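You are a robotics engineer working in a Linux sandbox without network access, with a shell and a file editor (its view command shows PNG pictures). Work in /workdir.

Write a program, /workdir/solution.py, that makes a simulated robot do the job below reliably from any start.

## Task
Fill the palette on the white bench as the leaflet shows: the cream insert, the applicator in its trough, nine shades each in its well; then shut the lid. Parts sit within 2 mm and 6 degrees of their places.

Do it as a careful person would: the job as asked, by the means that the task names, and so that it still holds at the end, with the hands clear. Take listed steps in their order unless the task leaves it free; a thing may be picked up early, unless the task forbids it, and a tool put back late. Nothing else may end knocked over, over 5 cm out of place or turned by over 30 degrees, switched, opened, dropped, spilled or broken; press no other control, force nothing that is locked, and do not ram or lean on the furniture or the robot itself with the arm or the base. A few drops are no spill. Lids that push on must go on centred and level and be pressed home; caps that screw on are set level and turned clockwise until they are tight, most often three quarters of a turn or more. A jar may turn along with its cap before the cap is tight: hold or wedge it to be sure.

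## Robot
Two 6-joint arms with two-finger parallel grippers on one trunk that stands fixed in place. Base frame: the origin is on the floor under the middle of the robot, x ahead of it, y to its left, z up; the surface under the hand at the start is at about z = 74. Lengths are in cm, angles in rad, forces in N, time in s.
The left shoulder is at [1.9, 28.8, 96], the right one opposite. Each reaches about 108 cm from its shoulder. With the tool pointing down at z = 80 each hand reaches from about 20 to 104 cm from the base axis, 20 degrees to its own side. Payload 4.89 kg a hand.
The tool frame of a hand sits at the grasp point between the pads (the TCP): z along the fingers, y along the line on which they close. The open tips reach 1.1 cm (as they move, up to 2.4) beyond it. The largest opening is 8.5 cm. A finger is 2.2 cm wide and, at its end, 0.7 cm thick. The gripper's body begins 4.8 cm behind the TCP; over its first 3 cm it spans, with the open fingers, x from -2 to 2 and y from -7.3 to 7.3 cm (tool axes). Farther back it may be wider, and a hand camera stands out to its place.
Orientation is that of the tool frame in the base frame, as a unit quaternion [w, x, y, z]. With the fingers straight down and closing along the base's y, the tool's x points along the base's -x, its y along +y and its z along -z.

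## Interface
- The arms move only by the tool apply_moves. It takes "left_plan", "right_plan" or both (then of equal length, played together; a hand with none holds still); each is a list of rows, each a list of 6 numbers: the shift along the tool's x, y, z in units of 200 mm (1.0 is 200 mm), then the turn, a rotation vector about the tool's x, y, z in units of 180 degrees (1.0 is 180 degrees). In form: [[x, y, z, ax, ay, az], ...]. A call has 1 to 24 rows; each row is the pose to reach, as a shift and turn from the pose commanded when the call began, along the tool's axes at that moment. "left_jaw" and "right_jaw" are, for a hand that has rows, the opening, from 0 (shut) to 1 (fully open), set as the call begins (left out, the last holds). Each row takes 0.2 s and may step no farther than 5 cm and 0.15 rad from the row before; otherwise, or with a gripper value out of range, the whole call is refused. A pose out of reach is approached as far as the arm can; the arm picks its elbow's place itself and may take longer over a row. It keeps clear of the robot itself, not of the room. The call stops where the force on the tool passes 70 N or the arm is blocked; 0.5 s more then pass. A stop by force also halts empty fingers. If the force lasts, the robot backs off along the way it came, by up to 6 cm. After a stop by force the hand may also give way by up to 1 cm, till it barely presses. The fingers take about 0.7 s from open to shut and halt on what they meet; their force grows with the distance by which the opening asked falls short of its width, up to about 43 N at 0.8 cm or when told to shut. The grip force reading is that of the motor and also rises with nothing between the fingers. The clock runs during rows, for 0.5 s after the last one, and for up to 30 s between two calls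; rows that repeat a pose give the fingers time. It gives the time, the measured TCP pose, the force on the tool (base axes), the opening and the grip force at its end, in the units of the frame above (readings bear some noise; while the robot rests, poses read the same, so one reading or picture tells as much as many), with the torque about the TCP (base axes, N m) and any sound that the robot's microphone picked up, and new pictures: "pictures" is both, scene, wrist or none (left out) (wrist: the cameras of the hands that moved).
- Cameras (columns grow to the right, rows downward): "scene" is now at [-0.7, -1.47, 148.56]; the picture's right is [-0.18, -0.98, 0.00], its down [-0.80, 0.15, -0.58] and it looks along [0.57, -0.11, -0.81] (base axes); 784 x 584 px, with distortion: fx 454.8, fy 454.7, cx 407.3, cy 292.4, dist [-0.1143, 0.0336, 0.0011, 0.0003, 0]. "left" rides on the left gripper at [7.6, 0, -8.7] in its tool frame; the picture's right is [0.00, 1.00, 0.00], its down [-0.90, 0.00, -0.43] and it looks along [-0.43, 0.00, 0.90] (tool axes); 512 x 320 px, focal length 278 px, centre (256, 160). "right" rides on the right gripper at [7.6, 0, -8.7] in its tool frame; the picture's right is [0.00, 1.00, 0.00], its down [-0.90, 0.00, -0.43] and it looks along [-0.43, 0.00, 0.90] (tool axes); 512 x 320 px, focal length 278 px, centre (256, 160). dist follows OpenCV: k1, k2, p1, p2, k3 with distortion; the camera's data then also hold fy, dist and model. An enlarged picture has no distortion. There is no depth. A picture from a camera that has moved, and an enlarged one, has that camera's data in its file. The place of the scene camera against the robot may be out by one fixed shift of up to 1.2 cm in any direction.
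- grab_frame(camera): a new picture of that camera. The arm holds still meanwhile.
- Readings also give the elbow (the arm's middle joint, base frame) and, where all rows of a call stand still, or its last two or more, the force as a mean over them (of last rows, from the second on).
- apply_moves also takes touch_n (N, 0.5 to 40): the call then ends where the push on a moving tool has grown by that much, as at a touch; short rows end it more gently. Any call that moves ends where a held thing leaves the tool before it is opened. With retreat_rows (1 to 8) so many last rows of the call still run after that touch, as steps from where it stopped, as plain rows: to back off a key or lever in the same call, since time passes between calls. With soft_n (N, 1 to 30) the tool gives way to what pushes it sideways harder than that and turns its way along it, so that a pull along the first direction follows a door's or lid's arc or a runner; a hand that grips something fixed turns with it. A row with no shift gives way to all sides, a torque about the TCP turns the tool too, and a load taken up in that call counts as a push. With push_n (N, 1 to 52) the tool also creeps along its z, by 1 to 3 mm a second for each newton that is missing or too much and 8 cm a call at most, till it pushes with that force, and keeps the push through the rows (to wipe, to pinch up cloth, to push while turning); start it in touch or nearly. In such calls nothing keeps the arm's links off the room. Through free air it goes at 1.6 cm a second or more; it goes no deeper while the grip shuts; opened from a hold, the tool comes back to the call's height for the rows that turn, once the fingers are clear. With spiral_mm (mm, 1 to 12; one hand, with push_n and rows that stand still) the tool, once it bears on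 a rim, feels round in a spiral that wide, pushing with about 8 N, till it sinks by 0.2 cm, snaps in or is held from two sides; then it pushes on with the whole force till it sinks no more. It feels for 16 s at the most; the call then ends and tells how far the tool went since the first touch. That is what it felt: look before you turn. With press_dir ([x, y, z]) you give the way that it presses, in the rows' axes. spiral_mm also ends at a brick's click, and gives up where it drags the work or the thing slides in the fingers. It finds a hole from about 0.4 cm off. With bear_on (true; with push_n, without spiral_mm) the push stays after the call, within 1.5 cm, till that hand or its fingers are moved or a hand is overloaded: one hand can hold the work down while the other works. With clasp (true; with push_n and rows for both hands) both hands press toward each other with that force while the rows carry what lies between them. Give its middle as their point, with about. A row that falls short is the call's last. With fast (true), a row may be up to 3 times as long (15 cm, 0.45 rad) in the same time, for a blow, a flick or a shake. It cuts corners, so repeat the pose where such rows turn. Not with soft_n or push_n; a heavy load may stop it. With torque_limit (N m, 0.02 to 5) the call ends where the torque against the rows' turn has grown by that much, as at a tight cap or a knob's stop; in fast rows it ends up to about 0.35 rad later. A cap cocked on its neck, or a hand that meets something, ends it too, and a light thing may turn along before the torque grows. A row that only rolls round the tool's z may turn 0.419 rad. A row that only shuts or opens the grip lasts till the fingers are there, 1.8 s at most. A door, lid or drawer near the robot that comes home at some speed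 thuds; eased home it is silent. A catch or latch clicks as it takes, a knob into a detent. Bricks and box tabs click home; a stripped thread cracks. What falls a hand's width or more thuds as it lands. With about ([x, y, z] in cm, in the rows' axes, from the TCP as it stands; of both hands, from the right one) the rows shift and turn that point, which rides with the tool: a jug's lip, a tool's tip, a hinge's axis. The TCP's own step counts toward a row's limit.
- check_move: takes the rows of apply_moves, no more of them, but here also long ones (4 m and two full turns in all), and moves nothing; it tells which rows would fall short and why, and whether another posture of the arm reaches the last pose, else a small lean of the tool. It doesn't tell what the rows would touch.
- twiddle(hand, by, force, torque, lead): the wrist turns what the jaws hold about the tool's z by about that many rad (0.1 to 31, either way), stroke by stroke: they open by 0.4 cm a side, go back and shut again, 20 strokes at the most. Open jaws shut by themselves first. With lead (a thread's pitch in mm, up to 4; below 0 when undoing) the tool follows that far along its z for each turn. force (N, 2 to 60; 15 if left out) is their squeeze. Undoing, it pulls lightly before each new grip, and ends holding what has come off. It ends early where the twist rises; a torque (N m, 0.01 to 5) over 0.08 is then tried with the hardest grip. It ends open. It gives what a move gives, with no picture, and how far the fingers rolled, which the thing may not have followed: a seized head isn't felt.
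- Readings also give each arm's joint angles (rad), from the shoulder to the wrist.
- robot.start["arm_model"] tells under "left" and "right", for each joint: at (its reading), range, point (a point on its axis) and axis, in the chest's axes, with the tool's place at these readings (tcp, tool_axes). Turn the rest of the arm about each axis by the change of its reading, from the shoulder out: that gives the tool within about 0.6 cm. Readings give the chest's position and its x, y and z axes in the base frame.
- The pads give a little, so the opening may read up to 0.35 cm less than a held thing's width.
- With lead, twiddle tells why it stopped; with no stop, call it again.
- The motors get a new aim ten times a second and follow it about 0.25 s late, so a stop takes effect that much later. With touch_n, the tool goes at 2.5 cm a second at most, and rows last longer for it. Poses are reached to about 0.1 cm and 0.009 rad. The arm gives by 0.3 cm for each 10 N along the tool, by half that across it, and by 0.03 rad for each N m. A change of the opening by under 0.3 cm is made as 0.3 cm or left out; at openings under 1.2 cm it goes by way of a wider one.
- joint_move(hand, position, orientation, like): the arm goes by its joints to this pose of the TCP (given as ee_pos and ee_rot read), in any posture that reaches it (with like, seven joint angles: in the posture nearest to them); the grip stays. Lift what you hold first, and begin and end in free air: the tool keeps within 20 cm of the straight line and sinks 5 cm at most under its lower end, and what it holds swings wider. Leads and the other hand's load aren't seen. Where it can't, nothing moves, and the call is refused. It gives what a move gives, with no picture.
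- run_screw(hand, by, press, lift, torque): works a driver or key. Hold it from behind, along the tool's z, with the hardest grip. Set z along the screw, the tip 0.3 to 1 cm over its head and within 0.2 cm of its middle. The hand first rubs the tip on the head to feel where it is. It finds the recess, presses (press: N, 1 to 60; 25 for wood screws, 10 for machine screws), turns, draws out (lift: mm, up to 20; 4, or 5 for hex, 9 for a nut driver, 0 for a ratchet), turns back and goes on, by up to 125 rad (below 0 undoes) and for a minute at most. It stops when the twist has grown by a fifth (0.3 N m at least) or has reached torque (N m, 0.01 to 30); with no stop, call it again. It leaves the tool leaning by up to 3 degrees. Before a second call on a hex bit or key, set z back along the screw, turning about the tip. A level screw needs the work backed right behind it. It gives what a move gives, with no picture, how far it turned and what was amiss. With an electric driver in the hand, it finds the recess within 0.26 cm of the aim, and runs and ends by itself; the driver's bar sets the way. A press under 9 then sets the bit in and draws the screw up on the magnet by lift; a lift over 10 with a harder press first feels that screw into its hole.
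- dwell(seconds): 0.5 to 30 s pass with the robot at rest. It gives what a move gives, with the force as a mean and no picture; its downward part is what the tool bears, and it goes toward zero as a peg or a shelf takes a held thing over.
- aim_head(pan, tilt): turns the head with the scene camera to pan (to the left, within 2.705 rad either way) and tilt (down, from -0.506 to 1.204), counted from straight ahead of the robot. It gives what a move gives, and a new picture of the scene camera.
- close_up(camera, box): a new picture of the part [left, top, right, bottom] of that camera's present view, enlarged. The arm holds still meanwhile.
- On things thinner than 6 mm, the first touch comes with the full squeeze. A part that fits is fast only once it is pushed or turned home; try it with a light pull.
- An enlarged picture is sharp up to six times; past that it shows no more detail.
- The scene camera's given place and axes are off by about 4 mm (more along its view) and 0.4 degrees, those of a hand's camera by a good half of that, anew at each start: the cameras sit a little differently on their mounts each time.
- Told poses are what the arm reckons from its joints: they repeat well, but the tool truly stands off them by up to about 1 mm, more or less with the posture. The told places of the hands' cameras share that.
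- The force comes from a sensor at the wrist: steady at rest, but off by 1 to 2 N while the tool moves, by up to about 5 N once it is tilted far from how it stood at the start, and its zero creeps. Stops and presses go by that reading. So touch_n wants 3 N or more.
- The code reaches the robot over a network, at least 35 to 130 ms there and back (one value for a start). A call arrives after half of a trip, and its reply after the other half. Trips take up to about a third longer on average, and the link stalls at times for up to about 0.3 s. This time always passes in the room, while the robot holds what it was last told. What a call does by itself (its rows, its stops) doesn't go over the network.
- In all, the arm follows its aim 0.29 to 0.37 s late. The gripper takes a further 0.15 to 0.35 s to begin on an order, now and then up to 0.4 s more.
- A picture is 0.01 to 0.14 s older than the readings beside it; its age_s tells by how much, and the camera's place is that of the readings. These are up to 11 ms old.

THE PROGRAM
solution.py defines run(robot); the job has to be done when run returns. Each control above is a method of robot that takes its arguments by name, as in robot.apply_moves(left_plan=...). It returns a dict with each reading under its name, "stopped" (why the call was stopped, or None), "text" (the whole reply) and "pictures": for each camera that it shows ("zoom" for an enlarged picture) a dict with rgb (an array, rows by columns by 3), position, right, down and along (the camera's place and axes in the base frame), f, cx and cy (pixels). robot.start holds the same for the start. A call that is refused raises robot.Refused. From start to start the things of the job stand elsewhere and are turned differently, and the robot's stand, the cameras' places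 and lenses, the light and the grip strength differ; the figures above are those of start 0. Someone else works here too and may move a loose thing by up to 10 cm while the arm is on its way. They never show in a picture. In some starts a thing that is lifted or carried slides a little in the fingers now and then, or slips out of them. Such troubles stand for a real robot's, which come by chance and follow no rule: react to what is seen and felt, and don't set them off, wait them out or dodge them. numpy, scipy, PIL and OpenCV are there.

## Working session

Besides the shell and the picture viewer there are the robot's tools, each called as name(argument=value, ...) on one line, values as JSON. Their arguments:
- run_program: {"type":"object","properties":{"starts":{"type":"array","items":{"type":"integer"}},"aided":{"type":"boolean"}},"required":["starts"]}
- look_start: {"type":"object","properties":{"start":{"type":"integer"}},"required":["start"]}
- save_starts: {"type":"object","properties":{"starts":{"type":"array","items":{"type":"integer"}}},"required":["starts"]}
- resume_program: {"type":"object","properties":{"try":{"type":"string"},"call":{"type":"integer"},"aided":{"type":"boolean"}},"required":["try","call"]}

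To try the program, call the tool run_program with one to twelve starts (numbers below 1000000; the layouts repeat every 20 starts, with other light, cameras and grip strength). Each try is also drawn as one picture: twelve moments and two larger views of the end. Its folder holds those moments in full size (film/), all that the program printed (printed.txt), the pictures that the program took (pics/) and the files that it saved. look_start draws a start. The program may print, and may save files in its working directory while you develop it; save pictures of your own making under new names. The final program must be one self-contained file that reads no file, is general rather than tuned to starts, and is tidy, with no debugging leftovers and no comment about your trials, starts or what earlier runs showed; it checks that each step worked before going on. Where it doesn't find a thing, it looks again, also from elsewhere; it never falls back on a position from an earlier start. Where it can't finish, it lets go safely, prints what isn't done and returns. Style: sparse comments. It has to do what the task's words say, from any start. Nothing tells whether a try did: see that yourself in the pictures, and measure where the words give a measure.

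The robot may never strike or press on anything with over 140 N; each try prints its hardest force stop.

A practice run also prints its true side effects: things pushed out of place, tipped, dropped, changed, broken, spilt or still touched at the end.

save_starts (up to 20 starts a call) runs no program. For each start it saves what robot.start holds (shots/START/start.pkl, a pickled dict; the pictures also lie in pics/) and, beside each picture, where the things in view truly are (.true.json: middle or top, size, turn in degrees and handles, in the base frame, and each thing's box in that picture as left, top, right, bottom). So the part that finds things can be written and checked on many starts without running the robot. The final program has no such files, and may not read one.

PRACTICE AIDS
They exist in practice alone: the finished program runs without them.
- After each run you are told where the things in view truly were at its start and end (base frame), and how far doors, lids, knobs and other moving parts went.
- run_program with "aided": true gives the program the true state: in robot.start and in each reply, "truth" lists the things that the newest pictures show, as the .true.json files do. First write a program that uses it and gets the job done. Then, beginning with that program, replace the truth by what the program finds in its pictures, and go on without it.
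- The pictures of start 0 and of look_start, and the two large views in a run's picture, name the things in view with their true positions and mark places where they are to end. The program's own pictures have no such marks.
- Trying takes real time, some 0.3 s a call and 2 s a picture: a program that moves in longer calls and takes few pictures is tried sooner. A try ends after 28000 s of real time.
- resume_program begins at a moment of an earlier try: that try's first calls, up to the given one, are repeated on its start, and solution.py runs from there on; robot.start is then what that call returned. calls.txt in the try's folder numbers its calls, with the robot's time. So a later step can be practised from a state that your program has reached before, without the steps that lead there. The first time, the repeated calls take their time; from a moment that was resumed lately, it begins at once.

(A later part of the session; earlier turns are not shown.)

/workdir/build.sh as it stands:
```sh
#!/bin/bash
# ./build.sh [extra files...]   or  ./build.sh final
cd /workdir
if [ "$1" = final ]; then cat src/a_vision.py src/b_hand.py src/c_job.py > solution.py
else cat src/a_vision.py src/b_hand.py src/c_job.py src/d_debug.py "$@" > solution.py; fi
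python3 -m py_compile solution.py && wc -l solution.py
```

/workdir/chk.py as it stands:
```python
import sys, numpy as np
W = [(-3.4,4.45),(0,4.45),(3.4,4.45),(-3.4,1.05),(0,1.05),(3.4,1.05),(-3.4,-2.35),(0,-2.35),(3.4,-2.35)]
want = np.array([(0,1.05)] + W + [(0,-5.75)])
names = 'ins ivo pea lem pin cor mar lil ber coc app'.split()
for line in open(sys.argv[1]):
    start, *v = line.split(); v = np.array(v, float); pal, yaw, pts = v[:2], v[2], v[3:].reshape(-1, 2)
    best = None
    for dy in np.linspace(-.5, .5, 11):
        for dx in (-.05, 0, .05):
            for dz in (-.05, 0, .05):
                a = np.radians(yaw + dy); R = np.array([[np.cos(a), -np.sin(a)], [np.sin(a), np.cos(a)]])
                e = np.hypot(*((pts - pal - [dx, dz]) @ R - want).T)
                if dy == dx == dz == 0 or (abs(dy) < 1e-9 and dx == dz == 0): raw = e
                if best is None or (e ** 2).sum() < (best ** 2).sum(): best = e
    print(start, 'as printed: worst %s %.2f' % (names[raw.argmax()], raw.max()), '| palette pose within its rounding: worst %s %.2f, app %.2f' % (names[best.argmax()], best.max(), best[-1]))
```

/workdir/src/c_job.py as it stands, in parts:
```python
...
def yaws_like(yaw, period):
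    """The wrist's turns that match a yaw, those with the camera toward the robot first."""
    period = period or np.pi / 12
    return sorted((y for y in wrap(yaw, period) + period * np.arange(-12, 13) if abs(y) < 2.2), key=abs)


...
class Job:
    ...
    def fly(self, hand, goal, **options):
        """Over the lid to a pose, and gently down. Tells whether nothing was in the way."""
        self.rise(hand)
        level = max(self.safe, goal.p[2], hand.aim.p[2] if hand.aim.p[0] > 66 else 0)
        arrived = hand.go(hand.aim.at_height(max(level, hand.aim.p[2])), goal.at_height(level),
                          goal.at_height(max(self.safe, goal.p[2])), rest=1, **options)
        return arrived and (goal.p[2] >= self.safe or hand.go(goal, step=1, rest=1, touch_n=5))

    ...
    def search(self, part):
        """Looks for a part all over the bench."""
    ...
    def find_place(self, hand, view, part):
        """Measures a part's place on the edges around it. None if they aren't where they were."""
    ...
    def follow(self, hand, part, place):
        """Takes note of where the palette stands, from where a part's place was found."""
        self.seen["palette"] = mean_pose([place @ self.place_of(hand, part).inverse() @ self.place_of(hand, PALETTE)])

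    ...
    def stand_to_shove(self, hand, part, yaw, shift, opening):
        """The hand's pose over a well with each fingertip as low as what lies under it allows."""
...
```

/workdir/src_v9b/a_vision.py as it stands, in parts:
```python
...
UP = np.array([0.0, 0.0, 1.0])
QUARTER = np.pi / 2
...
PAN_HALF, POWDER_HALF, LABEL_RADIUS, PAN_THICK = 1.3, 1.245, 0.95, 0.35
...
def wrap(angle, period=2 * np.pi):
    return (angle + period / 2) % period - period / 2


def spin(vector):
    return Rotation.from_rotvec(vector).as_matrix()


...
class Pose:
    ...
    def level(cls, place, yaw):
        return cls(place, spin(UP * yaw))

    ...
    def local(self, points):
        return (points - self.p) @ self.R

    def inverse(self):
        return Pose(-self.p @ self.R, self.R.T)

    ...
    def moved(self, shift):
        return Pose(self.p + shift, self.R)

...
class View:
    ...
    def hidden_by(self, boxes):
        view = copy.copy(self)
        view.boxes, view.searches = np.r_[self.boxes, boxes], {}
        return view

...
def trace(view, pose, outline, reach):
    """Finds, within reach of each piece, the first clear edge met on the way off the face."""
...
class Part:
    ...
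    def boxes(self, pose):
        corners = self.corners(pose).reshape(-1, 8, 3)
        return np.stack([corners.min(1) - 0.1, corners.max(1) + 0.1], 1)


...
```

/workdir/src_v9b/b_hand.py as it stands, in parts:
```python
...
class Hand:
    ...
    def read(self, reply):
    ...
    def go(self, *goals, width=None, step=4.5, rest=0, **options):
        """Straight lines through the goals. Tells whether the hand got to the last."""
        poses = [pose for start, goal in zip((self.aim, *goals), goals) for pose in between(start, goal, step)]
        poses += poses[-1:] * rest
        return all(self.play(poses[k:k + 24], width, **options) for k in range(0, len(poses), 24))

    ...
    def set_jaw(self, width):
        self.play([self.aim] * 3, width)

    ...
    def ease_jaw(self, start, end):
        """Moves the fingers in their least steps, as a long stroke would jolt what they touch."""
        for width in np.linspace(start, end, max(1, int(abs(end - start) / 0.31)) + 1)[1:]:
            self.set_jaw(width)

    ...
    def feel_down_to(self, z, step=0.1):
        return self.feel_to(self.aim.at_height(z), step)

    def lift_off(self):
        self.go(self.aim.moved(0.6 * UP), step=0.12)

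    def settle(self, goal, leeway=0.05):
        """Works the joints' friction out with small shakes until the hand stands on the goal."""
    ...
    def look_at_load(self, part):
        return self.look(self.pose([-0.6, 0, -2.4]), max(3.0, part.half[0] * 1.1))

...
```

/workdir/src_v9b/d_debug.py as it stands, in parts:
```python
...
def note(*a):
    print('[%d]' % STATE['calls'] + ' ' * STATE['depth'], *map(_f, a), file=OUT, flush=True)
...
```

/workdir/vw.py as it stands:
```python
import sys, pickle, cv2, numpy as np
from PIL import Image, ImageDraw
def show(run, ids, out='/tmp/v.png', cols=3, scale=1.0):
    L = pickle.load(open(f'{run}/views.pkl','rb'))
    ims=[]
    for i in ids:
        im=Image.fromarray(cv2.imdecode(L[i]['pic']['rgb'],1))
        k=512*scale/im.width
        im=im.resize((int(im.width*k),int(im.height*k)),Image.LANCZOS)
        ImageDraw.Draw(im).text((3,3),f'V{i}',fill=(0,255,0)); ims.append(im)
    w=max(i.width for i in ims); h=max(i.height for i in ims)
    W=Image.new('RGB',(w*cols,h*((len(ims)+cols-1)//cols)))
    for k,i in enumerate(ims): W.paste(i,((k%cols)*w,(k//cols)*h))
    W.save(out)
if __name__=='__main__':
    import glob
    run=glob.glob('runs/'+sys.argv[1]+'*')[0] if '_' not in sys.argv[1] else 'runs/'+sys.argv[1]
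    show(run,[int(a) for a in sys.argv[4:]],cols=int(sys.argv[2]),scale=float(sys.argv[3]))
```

```bash
cd /workdir && python3 vw.py 068_start178 4 0.78 76 77 78 80 81 82 84 85 86 88 90 92 94 96 98 101 103 105 107 109
```

```text
(no output)
```

View /tmp/v.png

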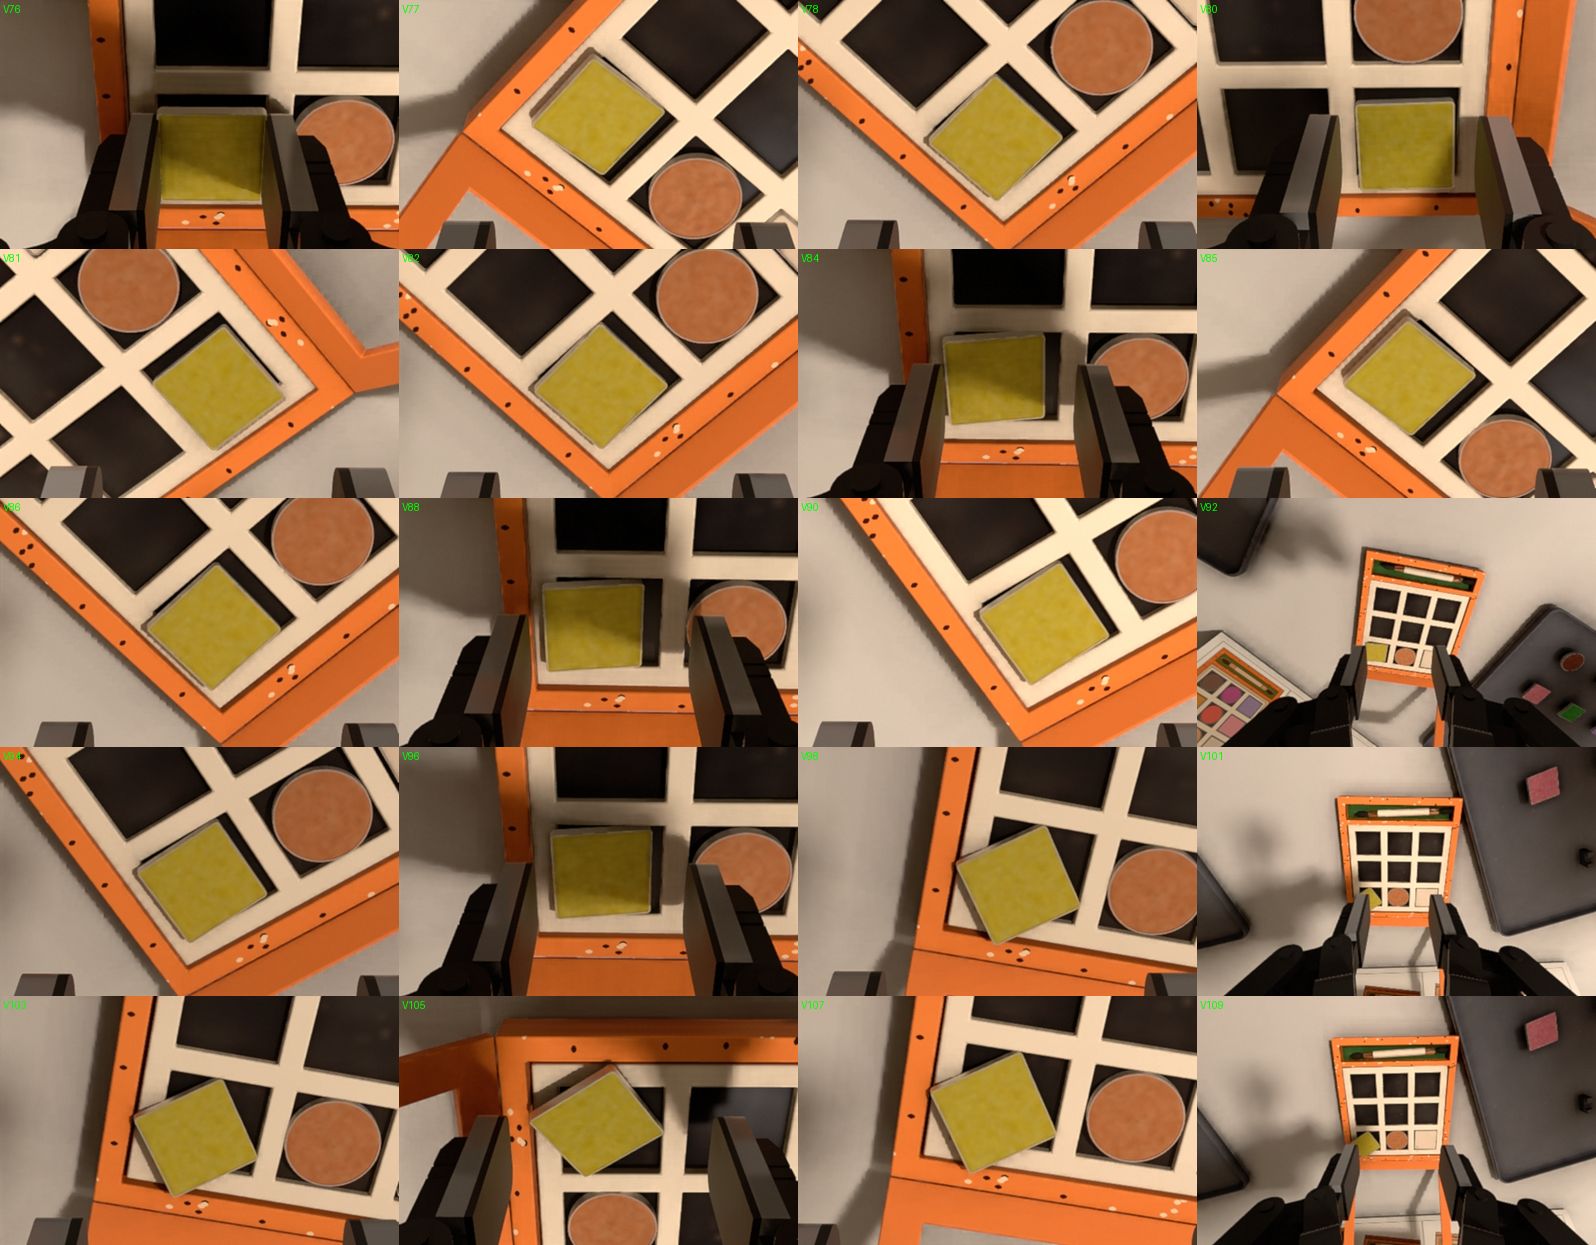

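```bash
cd /workdir && cat > t_shoves.py <<'E'
import re,glob,sys,numpy as np
P=r'<(-?[\d.]+) (-?[\d.]+) (-?[\d.]+) y(-?[\d.]+) t([\d.]+)>'
for f in sorted(sum([glob.glob(f'runs/{r}_*/trace.txt') for r in sys.argv[1:]],[])):
    L=open(f).read().splitlines()
    for i,l in enumerate(L):
        if '> shove_home' in l:
            hand,part=l.split('shove_home')[1].split()[:2]
            pose,place=[np.array(m,float) for m in re.findall(P,l)]; lower=l.split()[-1]
            j=next(k for k in range(i,len(L)) if '< shove_home' in L[k])
            lifts=[float(x) for k in range(i,j) for x in re.findall(r'lift (-?[\d.]+)',L[k])]
            yaw=[np.array(m,float) for k in range(i,j) if 'jaw' in L[k] for m in re.findall(P,L[k])]
            nxt=next((k for k in range(j,len(L)) if 'is_seated' in L[k] or '> fill' in L[k] or '< fill' in L[k]),None)
            pl=[np.array(m,float) for k in range(j,nxt) if 'find_place' in L[k] for m in re.findall(P,L[k])]
            d=(np.hypot(*(pl[-1]-place)[:2]),pl[-1][3]-place[3]) if pl else (np.nan,np.nan)
            a=np.radians(place[3]); R=np.array([[np.cos(a),np.sin(a)],[-np.sin(a),np.cos(a)]])
            off=R@(pose-place)[:2]
            cl=int(round((yaw[0][3]-place[3])/90))%2 if yaw else -1
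            print(f[5:17],hand[0],part[:5].ljust(5),'off %5.2f %5.2f z%.2f t%.2f'%(*off,pose[2]-place[2],pose[4]),'close','yx?'[cl],'low',lower,'lift',lifts,'| moved %.2f %.1f'%d,L[nxt].split()[-1])
E
python3 t_shoves.py 055 056 058 059 060 066 068 2>&1 | cut -c1-175
```

```text
056_start122 l ivory off  0.02  0.19 z0.19 t0.12 close y low 0.00 lift [0.6, 0.7, -0.1] | moved 0.91 1.2 False
056_start122 l ivory off -0.01  0.41 z0.20 t0.14 close y low 0.02 lift [0.4, 0.0, 0.3, 0.0, -0.3] | moved 0.04 0.0 True
056_start125 r berry off  0.13 -0.02 z0.18 t0.13 close x low 0.00 lift [-0.5, -0.1, -0.3] | moved 0.07 -0.7 True
056_start127 l cocoa off -0.18 -0.01 z0.19 t0.12 close x low 0.00 lift [-0.2, -0.3, -0.6] | moved 0.01 0.0 True
056_start129 r lemon off -0.03 -0.23 z0.18 t0.12 close y low 0.00 lift [0.1, 0.1, 0.0, -0.4] | moved 0.03 -0.1 True
056_start134 r marig off  0.02  0.17 z0.20 t0.12 close y low 0.00 lift [0.5, 0.5, 0.2] | moved 0.43 -0.7 False
056_start134 r marig off -0.04  0.33 z0.21 t0.12 close y low 0.02 lift [0.6, 0.4, 0.2, 0.3] | moved 0.05 -0.4 True
056_start139 l ivory off  0.03 -0.44 z0.18 t0.13 close y low 0.00 lift [0.3, -0.1, 0.3, 0.2, 0.2] | moved 0.14 -0.3 True
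056_start139 r lemon off -0.04 -0.16 z0.15 t0.12 close y low 0.00 lift [-0.9, -0.9, -1.4] | moved 0.06 -0.2 True
058_start203 r marig off  0.02 -0.24 z0.18 t0.12 close y low 0.00 lift [-0.6, -0.8, -0.7, -0.7] | moved 0.00 0.3 True
059_start114 l pink  off  0.00  0.24 z0.19 t0.12 close y low 0.00 lift [0.7, 0.7, 0.2, 0.1] | moved 0.51 1.0 False
059_start114 l pink  off -0.01  0.28 z0.20 t0.12 close y low 0.02 lift [0.3, 0.8, 0.7, 0.7] | moved 0.04 0.1 True
059_start201 r marig off  0.06 -0.37 z0.24 t0.16 close y low 0.00 lift [0.9, 1.0, 1.0, 1.0, 0.9, 0.7] | moved 0.04 0.1 True
060_start102 r marig off -0.01  0.17 z0.20 t0.11 close y low 0.00 lift [0.0, 0.2, -0.5] | moved 0.09 -0.1 True
060_start109 r lemon off  0.03 -0.40 z0.20 t0.13 close y low 0.00 lift [0.0, 0.0, 0.0, -0.3, -0.1] | moved 0.09 0.1 True
060_start109 l coral off -0.02 -0.18 z0.19 t0.12 close y low 0.00 lift [-0.4, -0.3, -0.6] | moved 0.15 1.0 True
060_start109 r marig off -0.07 -0.00 z0.40 t0.02 close x low 0.00 lift [-0.2, 0.2, -0.3] | moved 0.11 0.6 False
060_start109 r marig off  0.10  0.28 z0.40 t0.02 close y low 0.02 lift [-0.2, -0.2, -0.4, -0.4] | moved 0.00 -0.1 False
060_start109 r marig off  0.13 -0.04 z0.40 t0.02 close x low 0.04 lift [-0.4, -0.7, -1.0] | moved 0.04 0.0 False
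060_start109 r marig off -0.12 -0.03 z0.39 t0.02 close x low 0.06 lift [1.4, 2.1, -0.6] | moved 0.47 1.4 False
060_start109 r marig off -0.29 -0.38 z0.37 t0.00 close y low 0.07 lift [-0.1, -0.5, -0.4, -0.5, -0.8] | moved 0.02 0.1 False
060_start109 r marig off -0.27  0.02 z0.37 t0.01 close x low 0.07 lift [0.3, 0.1, 0.1, -0.6] | moved 0.09 -0.5 False
060_start109 r marig off  0.02  0.05 z0.39 t0.02 close y low 0.00 lift [-0.3, 0.0, -0.8] | moved 0.00 -0.1 False
060_start109 r marig off  0.01  0.01 z0.41 t0.02 close y low 0.02 lift [-0.1, -0.6] | moved 0.01 0.0 False
060_start109 r marig off  0.00 -0.02 z0.41 t0.02 close x low 0.04 lift [0.1, -0.4] | moved 0.07 0.5 False
060_start109 r marig off -0.14 -0.02 z0.40 t0.02 close x low 0.06 lift [1.3, 2.9, -0.8] | moved 0.40 -0.9 False
060_start109 r marig off  0.39  0.04 z0.41 t0.02 close x low 0.07 lift [-0.4, 0.0, 0.5, 0.2, -1.2] | moved 0.17 0.0 False
060_start109 r marig off -0.21  0.33 z0.34 t0.01 close y low 0.07 lift [-0.3, -0.4, 0.2, -0.8] | moved 0.09 0.0 False
060_start109 r marig off  0.06  0.01 z0.40 t0.02 close x low 0.00 lift [-0.2, -0.2, -0.3] | moved 0.02 0.0 False
060_start109 r marig off -0.09  0.02 z0.40 t0.02 close x low 0.02 lift [0.0, 0.3, -0.4] | moved 0.03 0.0 False
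060_start109 r marig off -0.05  0.02 z0.40 t0.02 close x low 0.04 lift [-0.3, -0.1, -0.3] | moved 0.01 0.0 False
060_start109 r marig off -0.05  0.01 z0.40 t0.02 close x low 0.06 lift [0.8, 0.0] | moved 0.59 -19.6 False
060_start109 r marig off -0.04  0.05 z0.40 t0.02 close y low 0.00 lift [0.9, -0.3] | moved 0.10 0.3 False
060_start109 r marig off  0.12 -0.12 z0.38 t0.01 close x low 0.02 lift [0.1, 0.8, -0.2] | moved 0.08 0.1 False
060_start109 r marig off -0.13 -0.12 z0.39 t0.01 close x low 0.04 lift [0.0, -0.1, 0.0] | moved 0.04 0.0 False
060_start109 r marig off -0.07 -0.12 z0.39 t0.01 close y low 0.06 lift [1.7, 3.0, 0.2] | moved 0.10 0.6 False
060_start109 r marig off  0.08  0.10 z0.39 t0.01 close y low 0.07 lift [1.4, 3.0, 0.0] | moved 0.24 -1.3 False
060_start109 r marig off -0.05 -0.02 z0.40 t0.01 close x low 0.07 lift [0.8, 3.1, -0.2] | moved 0.16 0.0 False
060_start113 r lemon off -0.15 -0.01 z0.20 t0.12 close x low 0.00 lift [0.1, 0.0, -0.6] | moved 0.05 -0.2 True
060_start114 l lilac off -0.00  0.35 z0.21 t0.14 close y low 0.00 lift [0.1, 0.7, 0.9, 0.1] | moved 0.06 0.2 True
060_start117 l ivory off  0.04  0.16 z0.17 t0.12 close y low 0.00 lift [0.8, 0.8, 0.3] | moved 0.11 0.0 True
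060_start121 l pink  off  0.01  0.18 z0.16 t0.12 close y low 0.00 lift [-0.6, -0.6, -1.1] | moved 0.13 -0.8 True
060_start209 r peach off -0.08 -0.17 z0.20 t0.11 close y low 0.00 lift [-0.2, 0.0, -0.2] | moved 0.32 -0.7 True
060_start9/t l lilac off -0.03 -0.39 z0.21 t0.14 close y low 0.00 lift [-0.7, -0.5, 4.0, 4.3, -0.1] | moved 0.13 0.5 False
060_start9/t l lilac off -0.06 -0.58 z0.22 t0.14 close y low 0.02 lift [-0.5, -0.7, -0.5, -0.5, -1.3, -0.5] | moved 0.10 -0.5 True
066_start161 r berry off  0.06  0.17 z0.20 t0.11 close y low 0.00 lift [0.8, 0.8, -0.1] | moved 0.06 0.0 True
066_start163 r marig off -0.03 -0.30 z0.18 t0.13 close y low 0.00 lift [0.4, -0.5, -0.6, -0.5] | moved 0.11 0.2 True
066_start166 l pink  off  0.47 -0.04 z0.21 t0.14 close x low 0.00 lift [-0.2, 0.8, 1.2, 0.2, -0.4] | moved 0.07 0.1 True
066_start168 l cocoa off  0.44  0.05 z0.21 t0.13 close x low 0.00 lift [1.2, 2.1, 3.3, 4.0, -0.4] | moved 0.11 -0.7 False
066_start168 l cocoa off  0.35  0.05 z0.19 t0.12 close x low 0.02 lift [0.7, 0.2, 0.4, 0.4] | moved 0.05 -0.6 True
066_start171 r lemon off  0.21 -0.00 z0.21 t0.14 close x low 0.00 lift [-0.5, -0.4, -0.5, -0.2] | moved 0.04 -0.2 True
068_start172 l pink  off  0.15  0.03 z0.13 t0.12 close y low 0.00 lift [0.3, -0.5] | moved 0.00 0.0 False
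068_start172 l pink  off -0.10 -0.04 z0.14 t0.27 close x low 0.02 lift [0.6, 1.2, 0.2] | moved 0.53 -1.2 False
068_start172 l pink  off -0.60 -0.05 z0.22 t0.14 close x low 0.04 lift [-0.4, -0.1, 0.5, 2.5, 2.8, 0.0] | moved 0.52 -0.2 False
068_start172 l pink  off -0.50 -0.04 z0.21 t0.14 close x low 0.06 lift [0.1, -0.1, 0.1, 0.1, -0.6] | moved 0.02 0.2 True
068_start178 r lemon off -0.15 -0.03 z0.13 t0.13 close y low 0.00 lift [1.0, 1.2, 0.6] | moved 0.01 0.0 False
068_start178 r lemon off -0.13 -0.02 z0.09 t0.21 close x low 0.02 lift [1.5, 0.9, -0.6] | moved 0.59 -0.7 False
068_start178 r lemon off  0.42  0.04 z0.19 t0.13 close x low 0.04 lift [0.6, 1.2, 2.1, 4.1, -0.5] | moved 1.19 -10.4 False
068_start178 r lemon off  0.22  0.01 z0.18 t0.12 close x low 0.06 lift [1.6, 1.0, 2.6, 0.3] | moved 0.75 -43.1 False
068_start178 r lemon off  0.35  0.35 z0.31 t0.18 close y low 0.07 lift [1.4, 1.5, 2.2, 1.8, 1.7, 3.7, 3.9, 0.8] | moved 0.82 1.4 True
068_start178 r lemon off -0.19 -0.19 z-0.06 t0.03 close x low 0.00 lift [7.3, 8.6, -0.2] | moved 0.04 0.0 True
068_start178 r lemon off -0.19 -0.19 z-0.07 t0.05 close x low 0.00 lift [11.9, 12.0, 0.0] | moved 0.03 0.1 True
068_start178 r lemon off  0.28  0.16 z0.28 t0.15 close x low 0.00 lift [-0.9, -0.4, -1.1, -1.3, -1.3, -1.6] | moved 0.07 0.0 True
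068_start179 r peach off -0.02 -0.17 z0.20 t0.12 close y low 0.00 lift [0.4, 0.8, 0.2] | moved 0.65 0.1 False
068_start179 r peach off -0.03 -0.29 z0.21 t0.12 close y low 0.02 lift [0.3, 0.3, 0.4, 0.2] | moved 0.06 0.0 True
068_start183 l lilac off -0.08 -0.34 z0.23 t0.14 close y low 0.00 lift [0.0, 0.8, 1.9, 3.9, 0.1] | moved 0.06 0.6 False
068_start183 l lilac off  0.03 -0.29 z0.22 t0.14 close y low 0.02 lift [0.2, 0.2, 0.0, -0.7] | moved 0.00 0.0 True
```

```bash
cd /workdir && grep -n "applicator" runs/068_start172/trace.txt | grep -v "< fit\|< spot\|find_place" | cut -c1-170 | tail -22; grep -n "BEFORE LID\|END" runs/068_start172/trace.txt; grep "find_place.*applicator" runs/068_start172/trace.txt | tail -3;  grep "find_place.*insert" runs/068_start172/trace.txt | tail -3; cat exp/off.py
cat > r068.txt <<'E'
172 46.4 -5.3 84 45.3 -5.2 41.5 -8.3 41.9 -4.9 42.3 -1.5 45.0 -8.5 45.2 -5.1 45.6 -1.8 48.3 -8.9 48.6 -5.5 49.1 -2.2 51.9 -5.9
181 43.2 -4.8 -169 43.4 -5.8 47.4 -8.6 44.1 -9.2 40.8 -9.8 46.7 -5.2 43.4 -5.7 40.0 -6.5 46.1 -1.8 42.8 -2.6 39.4 -3.2 42.0 0.7
183 50.1 -1.8 -12 50.3 -0.8 47.7 3.2 51.0 2.5 54.3 1.9 46.9 -0.1 50.3 -0.9 53.6 -1.5 46.3 -3.4 49.6 -4.2 52.9 -4.8 48.8 -7.5
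177 63.7 1.0 -173 63.7 0.0 67.4 -3.0 64.1 -3.4 60.7 -3.8 67.1 0.3 63.7 0.0 60.4 -0.4 66.7 3.7 63.4 3.4 60.0 3.0 62.9 6.8
E
python3 chk.py r068.txt
```

```text
129:[90]   < in_hand  left V29 applicator <0.03 0.00 -1.93 y0.0 t0.007> (0.07 0.06 0.01 0.00 0.01 0.02) -> <0.04 0.02 -1.93 y0.2 t0.017>
130:[90]   TRUE held applicator [ 0.003 -0.069 -1.83 ] tilt 90 est <0.04 0.02 -1.93 y0.2 t0.017>
131:[90]  < grip  left applicator <50.75 21.89 75.60 y106.0 t0.000> <50.75 21.89 77.51 y-74.0 t0.000> True -> <0.04 0.02 -1.93 y0.2 t0.017>
134:[94]   < in_hand  left V30 applicator <0.04 0.02 -1.93 y0.2 t0.017> (0.00 0.06 0.25 0.00 0.02 0.02) -> <0.04 0.02 -1.90 y0.5 t0.008>
135:[94]   TRUE held applicator [ 0.027 -0.018 -1.86 ] tilt 90 est <0.04 0.02 -1.90 y0.5 t0.008>
141:[107]   < in_hand  left V33 applicator <0.04 0.02 -1.90 y0.5 t0.008> (0.00 0.06 0.25 0.00 0.02 0.02) -> <0.04 0.02 -1.89 y0.4 t0.005>
142:[107]   TRUE held applicator [ 0.075  0.047 -1.9  ] tilt 89 est <0.04 0.02 -1.89 y0.4 t0.005>
146:[109]  < put_in  left applicator <0.04 0.02 -1.93 y0.2 t0.017> -> None
161:[119]  < check  left applicator (V35 V36 V37) -> <51.83 -6.66 74.71 y84.9 t0.000>
162:[119]  < is_seated  left applicator <51.83 -6.66 74.71 y84.9 t0.000> -> True
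558:[419]  < check  right applicator (V95 V96 V97) -> <52.17 -6.09 74.72 y84.4 t0.000>
559:[419]  < is_seated  right applicator <52.17 -6.09 74.72 y84.4 t0.000> -> False
573:[425]  < check  right applicator (V98 V99 V100) -> <52.11 -6.12 74.74 y84.4 t0.000>
574:[425]  < is_seated  right applicator <52.11 -6.12 74.74 y84.4 t0.000> -> False
594:[446]  < check  right applicator (V101 V102 V103) -> <52.01 -6.10 74.74 y84.4 t0.000>
595:[446]  < is_seated  right applicator <52.01 -6.10 74.74 y84.4 t0.000> -> False
615:[467]  < check  right applicator (V104 V105 V106) -> <51.90 -6.10 74.73 y84.3 t0.000>
616:[467]  < is_seated  right applicator <51.90 -6.10 74.73 y84.3 t0.000> -> True
669:[479]  < check  right applicator (V110 V111 V112) -> <51.94 -6.04 74.72 y84.3 t0.000>
670:[479]  < is_seated  right applicator <51.94 -6.04 74.72 y84.3 t0.000> -> True
964:[673]  < check  right applicator (V163 V164 V165) -> <51.95 -6.05 74.73 y84.3 t0.000>
965:[673]  < is_seated  right applicator <51.95 -6.05 74.73 y84.3 t0.000> -> True
1020:[679] BEFORE LID inse 0.06 appl 0.12 ivor 0.15 peac 0.10 lemo 0.06 pink 0.03 cora 0.11 mari 0.11 lila 0.09 berr 0.15 coco 0.04 pal [46.3, -5.3] 84.0
1032:[698] END inse 0.06 appl 0.22 ivor 0.15 peac 0.10 lemo 0.06 pink 0.07 cora 0.18 mari 0.11 lila 0.09 berr 0.14 coco 0.04 pal [46.4, -5.3] 84.0
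[467]  < find_place  right V104 applicator -> <52.02 -5.99 74.70 y84.5 t0.000>
[467]  < find_place  right V105 applicator -> <52.02 -6.01 74.70 y84.5 t0.000>
[467]  < find_place  right V106 applicator -> <51.99 -6.07 74.70 y84.5 t0.000>
[673]  < find_place  right V163 insert -> <45.29 -5.33 75.02 y84.5 t0.000>
[673]  < find_place  right V164 insert -> <45.24 -5.31 75.02 y84.5 t0.000>
[673]  < find_place  right V165 insert -> <45.27 -5.34 75.02 y84.5 t0.000>

# aim offsets on the first placing of each pan
_rng = np.random.default_rng(int(time.time()) % 100000); _OFF = {}
_so = Job.stand_over
def _stand(self, hand, part, held, yaw, height):
    r = _so(self, hand, part, held, yaw, height)
    if part in PANS:
        if part not in _OFF:
            a = _rng.uniform(0, 2 * np.pi); _OFF[part] = _rng.uniform(0.2, 0.4) * np.array([np.cos(a), np.sin(a), 0])
            note('OFFSET', part, _OFF[part] @ self.palette.R)
        r = r.moved(_OFF[part])
    return r
Job.stand_over = _stand
_seat = Job.seat
def _seat2(self, hand, part):
    _OFF[part] = np.zeros(3); return _seat(self, hand, part)
Job.seat = _seat2
172 as printed: worst app 0.22 | palette pose within its rounding: worst app 0.17, app 0.17
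181 as printed: worst app 0.18 | palette pose within its rounding: worst app 0.15, app 0.15
183 as printed: worst app 0.13 | palette pose within its rounding: worst lem 0.10, app 0.06
177 as printed: worst ivo 0.22 | palette pose within its rounding: worst ivo 0.13, app 0.11
```

```bash
cd /workdir && cat > r068.txt <<'E'
172 46.4 -5.3 84 45.3 -5.2 41.5 -8.3 41.9 -4.9 42.3 -1.5 45.0 -8.5 45.2 -5.1 45.6 -1.8 48.3 -8.9 48.6 -5.5 49.1 -2.2 51.9 -5.9
181 43.2 -4.8 -169 43.4 -5.8 47.4 -8.6 44.1 -9.2 40.8 -9.8 46.7 -5.2 43.4 -5.7 40.0 -6.5 46.1 -1.8 42.8 -2.6 39.4 -3.2 42.0 0.7
183 50.1 -1.8 -12 50.3 -0.8 47.7 3.2 51.0 2.5 54.3 1.9 46.9 -0.1 50.3 -0.9 53.6 -1.5 46.3 -3.4 49.6 -4.2 52.9 -4.8 48.8 -7.5
177 63.7 1.0 -173 63.7 0.0 67.4 -3.0 64.1 -3.4 60.7 -3.8 67.1 0.3 63.7 0.0 60.4 -0.4 66.7 3.7 63.4 3.4 60.0 3.0 62.9 6.8
182 70.0 -5.6 -154 70.4 -6.5 75.0 -8.0 71.9 -9.6 68.8 -11.0 73.5 -5.0 70.4 -6.5 67.3 -8.0 72.0 -2.0 68.9 -3.5 65.9 -5.0 67.4 -0.4
189 51.9 -11.9 -6 52.1 -10.8 49.1 -7.0 52.3 -7.4 55.8 -7.9 48.7 -10.5 52.1 -10.8 55.4 -11.2 48.4 -13.8 51.7 -14.3 55.1 -14.6 51.3 -17.6
173 44.2 3.2 16 44.0 4.2 39.7 6.5 43.0 7.5 46.3 8.4 40.8 3.2 43.9 4.1 47.2 5.2 41.6 0.0 44.9 0.9 48.1 1.9 45.8 -2.3
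174 39.3 -10.0 -161 39.7 -11.0 43.9 -13.2 40.8 -14.2 37.5 -15.2 42.8 -9.9 39.7 -11.0 36.4 -12.0 41.9 -6.7 38.5 -7.7 35.4 -8.8 37.4 -4.5
229 51.5 -13.1 -9 51.7 -12.1 48.7 -8.2 52.1 -8.8 55.5 -9.3 48.4 -11.6 51.6 -12.1 55.1 -12.6 47.8 -15.0 51.2 -15.4 54.5 -15.9 50.6 -18.8
175 56.6 -2.5 -63 57.5 -2.0 59.1 2.6 60.6 -0.5 62.1 -3.5 56.0 1.1 57.5 -2.0 59.1 -5.0 53.0 -0.5 54.5 -3.5 56.0 -6.5 51.5 -5.1
178 64.3 -5.8 -100 65.4 -6.0 69.4 -3.2 68.8 -6.6 68.2 -9.9 65.9 -2.7 65.4 -6.0 64.8 -9.3 62.6 -2.1 62.1 -5.4 61.4 -8.7 58.6 -4.7
179 48.6 -9.4 8 48.4 -8.4 44.6 -5.5 47.9 -4.9 51.3 -4.5 45.0 -8.8 48.4 -8.4 51.7 -7.9 45.5 -12.2 48.8 -11.7 52.2 -11.3 49.3 -15.0
E
cat > t_app.py <<'E'
import sys,re,numpy as np
P=r'<(-?[\d.]+) (-?[\d.]+) (-?[\d.]+) y(-?[\d.]+) t([\d.]+)>'
rows=[]
for line in open(sys.argv[1]):
    s,*v=line.split(); v=np.array(v,float); pal,yaw,pts=v[:2],np.radians(v[2]),v[3:].reshape(-1,2)
    R=np.array([[np.cos(yaw),-np.sin(yaw)],[np.sin(yaw),np.cos(yaw)]])
    true=(pts[-1]-pal)@R-[0,-5.75]
    L=open(f'runs/{sys.argv[2]}_start{s}/trace.txt').read().splitlines()
    i=max(k for k,l in enumerate(L) if 'is_seated' in l and 'applicator' in l); a=np.array(re.findall(P,L[i])[0],float)
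    fp=[l for l in L[:i] if 'find_place' in l and 'None' not in l][-3:]
    pl=np.mean([np.array(re.findall(P,l)[0],float) for l in fp],0)
    y=yaw+((np.radians(pl[3])-yaw+np.pi/4)%(np.pi/2)-np.pi/4); R2=np.array([[np.cos(y),-np.sin(y)],[np.sin(y),np.cos(y)]])
    est=(a[:2]-pl[:2])@R2-([0,-6.8] if 'insert' in fp[-1] else 0)
    print(s,'true',true.round(2),'est',est.round(2),'diff',(true-est).round(2)); rows.append(true-est)
print(np.mean(rows,0).round(3),np.std(rows,0).round(3))
E
python3 t_app.py r068.txt 068
```

```text
172 true [-0.02  0.22] est [-0.08  0.08] diff [0.06 0.14]
181 true [0.13 0.12] est [0.1  0.02] diff [0.02 0.11]
183 true [-0.09 -0.1 ] est [-0.08 -0.05] diff [-0.01 -0.05]
177 true [ 0.09 -0.1 ] est [ 0.09 -0.07] diff [-0.01 -0.04]
182 true [ 0.06 -0.06] est [ 0.06 -0.05] diff [-0.   -0.02]
189 true [-0.    0.02] est [-0.02 -0.02] diff [0.02 0.04]
173 true [0.02 0.02] est [-0.05 -0.  ] diff [0.07 0.02]
174 true [ 0.01 -0.07] est [ 0.06 -0.04] diff [-0.05 -0.03]
229 true [ 0.   -0.02] est [ 0.01 -0.02] diff [-0. -0.]
175 true [0.   0.03] est [-0.03  0.02] diff [0.03 0.  ]
178 true [-0.09 -0.05] est [-0.08 -0.08] diff [-0.01  0.03]
179 true [-0.09  0.11] est [-0.07  0.03] diff [-0.02  0.07]
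[0.008 0.024] [0.032 0.056]
```

```bash
cd /workdir && cat > t_app2.py <<'E'
import sys,re,glob,numpy as np
P=r'<(-?[\d.]+) (-?[\d.]+) (-?[\d.]+) y(-?[\d.]+) t([\d.]+)>'
rows=[]
for f in sorted(sum([glob.glob(f'runs/{r}_*/trace.txt') for r in sys.argv[1:]],[])):
    L=open(f).read().splitlines()
    ends=[float(re.search(r'appl ([\d.]+)',l).group(1)) for l in L if ('BEFORE LID' in l or ' END ins' in l)]
    if len(ends)<2: continue
    ii=[k for k,l in enumerate(L) if 'is_seated' in l and 'applicator' in l]
    if not ii: continue
    i=ii[-1]; a=np.array(re.findall(P,L[i])[0],float)
    fp=[l for l in L[:i] if 'find_place' in l and 'None' not in l][-3:]
    pl=np.mean([np.array(re.findall(P,l)[0],float) for l in fp],0)
    y=np.radians(pl[3]); R2=np.array([[np.cos(y),-np.sin(y)],[np.sin(y),np.cos(y)]])
    est=(a[:2]-pl[:2])@R2-([0,-6.8] if 'insert' in fp[-1] else 0)
    rows.append((np.hypot(*est),*est,*ends,f[5:17],sum('> roll_home' in l for l in L),sum('> slide_home' in l for l in L)))
for r in sorted(rows)[-32:]: print('est %.2f (%.2f %.2f) true %.2f %.2f %s R%d L%d'%r)
e=np.array([r[:5] for r in rows]); print(len(e),'rms est',np.sqrt((e[:,0]**2).mean()),'rms true',np.sqrt((e[:,4]**2).mean()))
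E
python3 t_app2.py 05{0,1,2,3,4,5,6,8,9} 060 066 068
```

```text
est 0.07 (0.05 0.05) true 0.07 0.10 066_start162 R0 L0
est 0.07 (-0.07 0.00) true 0.21 0.11 066_start163 R0 L0
est 0.07 (0.06 -0.04) true 0.07 0.12 060_start102 R2 L2
est 0.07 (0.06 -0.05) true 0.13 0.08 066_start168 R0 L0
est 0.07 (-0.07 0.03) true 0.14 0.14 068_start179 R0 L0
est 0.08 (0.07 0.03) true 0.10 0.15 059_start129 R0 L0
est 0.08 (0.06 -0.05) true 0.10 0.09 068_start182 R0 L0
est 0.08 (-0.07 -0.03) true 0.13 0.11 058_start209 R0 L0
est 0.08 (-0.06 -0.05) true 0.12 0.12 058_start203 R0 L0
est 0.08 (-0.03 0.08) true 0.09 0.14 056_start139 R0 L0
est 0.09 (-0.08 -0.01) true 0.02 0.06 059_start203 R0 L0
est 0.09 (-0.06 0.06) true 0.12 0.07 059_start114 R3 L0
est 0.09 (-0.09 -0.02) true 0.12 0.12 058_start207 R0 L0
est 0.09 (-0.09 -0.02) true 0.05 0.05 056_start134 R0 L0
est 0.09 (0.09 0.01) true 0.14 0.03 066_start160 R0 L0
est 0.09 (-0.08 -0.05) true 0.08 0.17 068_start183 R0 L0
est 0.09 (0.09 -0.01) true 0.07 0.13 059_start201 R1 L0
est 0.10 (0.09 -0.03) true 0.11 0.06 066_start170 R0 L0
est 0.11 (0.10 0.02) true 0.11 0.18 068_start181 R0 L0
est 0.11 (0.10 -0.04) true 0.12 0.17 060_start117 R0 L0
est 0.11 (0.11 0.02) true 0.14 0.12 058_start200 R0 L0
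est 0.11 (-0.08 0.08) true 0.12 0.22 068_start172 R0 L2
est 0.11 (0.09 -0.07) true 0.01 0.09 056_start137 R0 L0
est 0.11 (0.11 0.03) true 0.08 0.19 060_start114 R1 L0
est 0.11 (-0.09 -0.07) true 0.20 0.20 060_start129 R0 L0
est 0.12 (-0.08 -0.08) true 0.11 0.11 068_start178 R1 L3
est 0.12 (0.09 -0.07) true 0.01 0.14 068_start177 R0 L0
est 0.12 (0.11 0.03) true 0.07 0.16 066_start164 R0 L0
est 0.13 (-0.03 -0.12) true 0.07 0.07 056_start132 R0 L0
est 0.13 (0.02 -0.13) true 0.06 0.11 066_start171 R0 L0
est 0.13 (-0.02 -0.13) true 0.20 0.08 059_start103 R1 L0
est 0.13 (-0.11 -0.08) true 0.11 0.14 066_start165 R1 L1
57 rms est 0.08035544563188156 rms true 0.10975251265956384
```

```bash
cd /workdir && cat > exp/shove_b.py <<'E'

# ======== variant: cage the pan where it lies, then move the hand
def _shove_b(self, hand, part, pose, place, lower):
    raised = pose.p - place.p - PAN_HALF * pose.R[:, 2]
    across, along, _ = np.abs(raised @ place.R)
    yaw = yaws_like(place.yaw + QUARTER * (across > along), np.pi)[0]
    x, y, _ = Pose.level(place.p, yaw).local(pose.p)
    skew = abs(wrap(pose.yaw - place.yaw, QUARTER)) if part.period else 0.0
    opening = 2 * (PAN_HALF * (np.cos(skew) + np.sin(skew)) + 0.35)
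    stroke = -y - 0.12 * np.sign(raised @ spin(UP * yaw)[:, 1])
    shift = [x, y - hand.middle, 0]
    span = opening + 2 * abs(stroke)
    if not self.fly(hand, self.stand_to_shove(hand, part, yaw, shift, span).moved(0.7 * UP), width=opening):
        return
    view = hand.look_at_load(part).hidden_by(part.boxes(hand.pose.inverse() @ pose))
    if place := self.find_place(hand, view, part):
        self.follow(hand, part, place)
    goal = self.stand_to_shove(hand, part, yaw, shift, span).moved(-lower * UP)
    hand.settle(goal.moved(0.5 * UP))
    if not hand.feel_down_to(goal.p[2] + 0.08):
        hand.settle(goal, 0.025)
        hand.ease_jaw(opening, part.loose + 0.1)
        p0 = hand.pose
        way = spin(UP * yaw)[:, 1]
        stroke += 0.05 * np.sign(stroke)
        for _ in range(3):
            left = stroke - (hand.pose.p - p0.p) @ way
            if left * np.sign(stroke) < 0.03: break
            hand.go(hand.aim.moved(way * (left + 0.02 * np.sign(left))), step=0.05, rest=1)
            note('stroke', stroke, (hand.pose.p - p0.p) @ way, 'dz', hand.pose.p[2] - goal.p[2], 'lift', hand.lift)
        hand.lift_off()
        hand.set_jaw(opening)
_shove_a = Job.shove_home
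def _shove(self, hand, part, pose, place, lower):
    note('> shove_home', hand, part, pose, place, lower)
    note('VARIANT B')
    _shove_b(self, hand, part, pose, place, lower)
    note('< shove_home')
Job.shove_home = _shove
Job.shut_lid = lambda self: None
E
./build.sh exp/off.py exp/shove_b.py
```

```text
1791 solution.py
```

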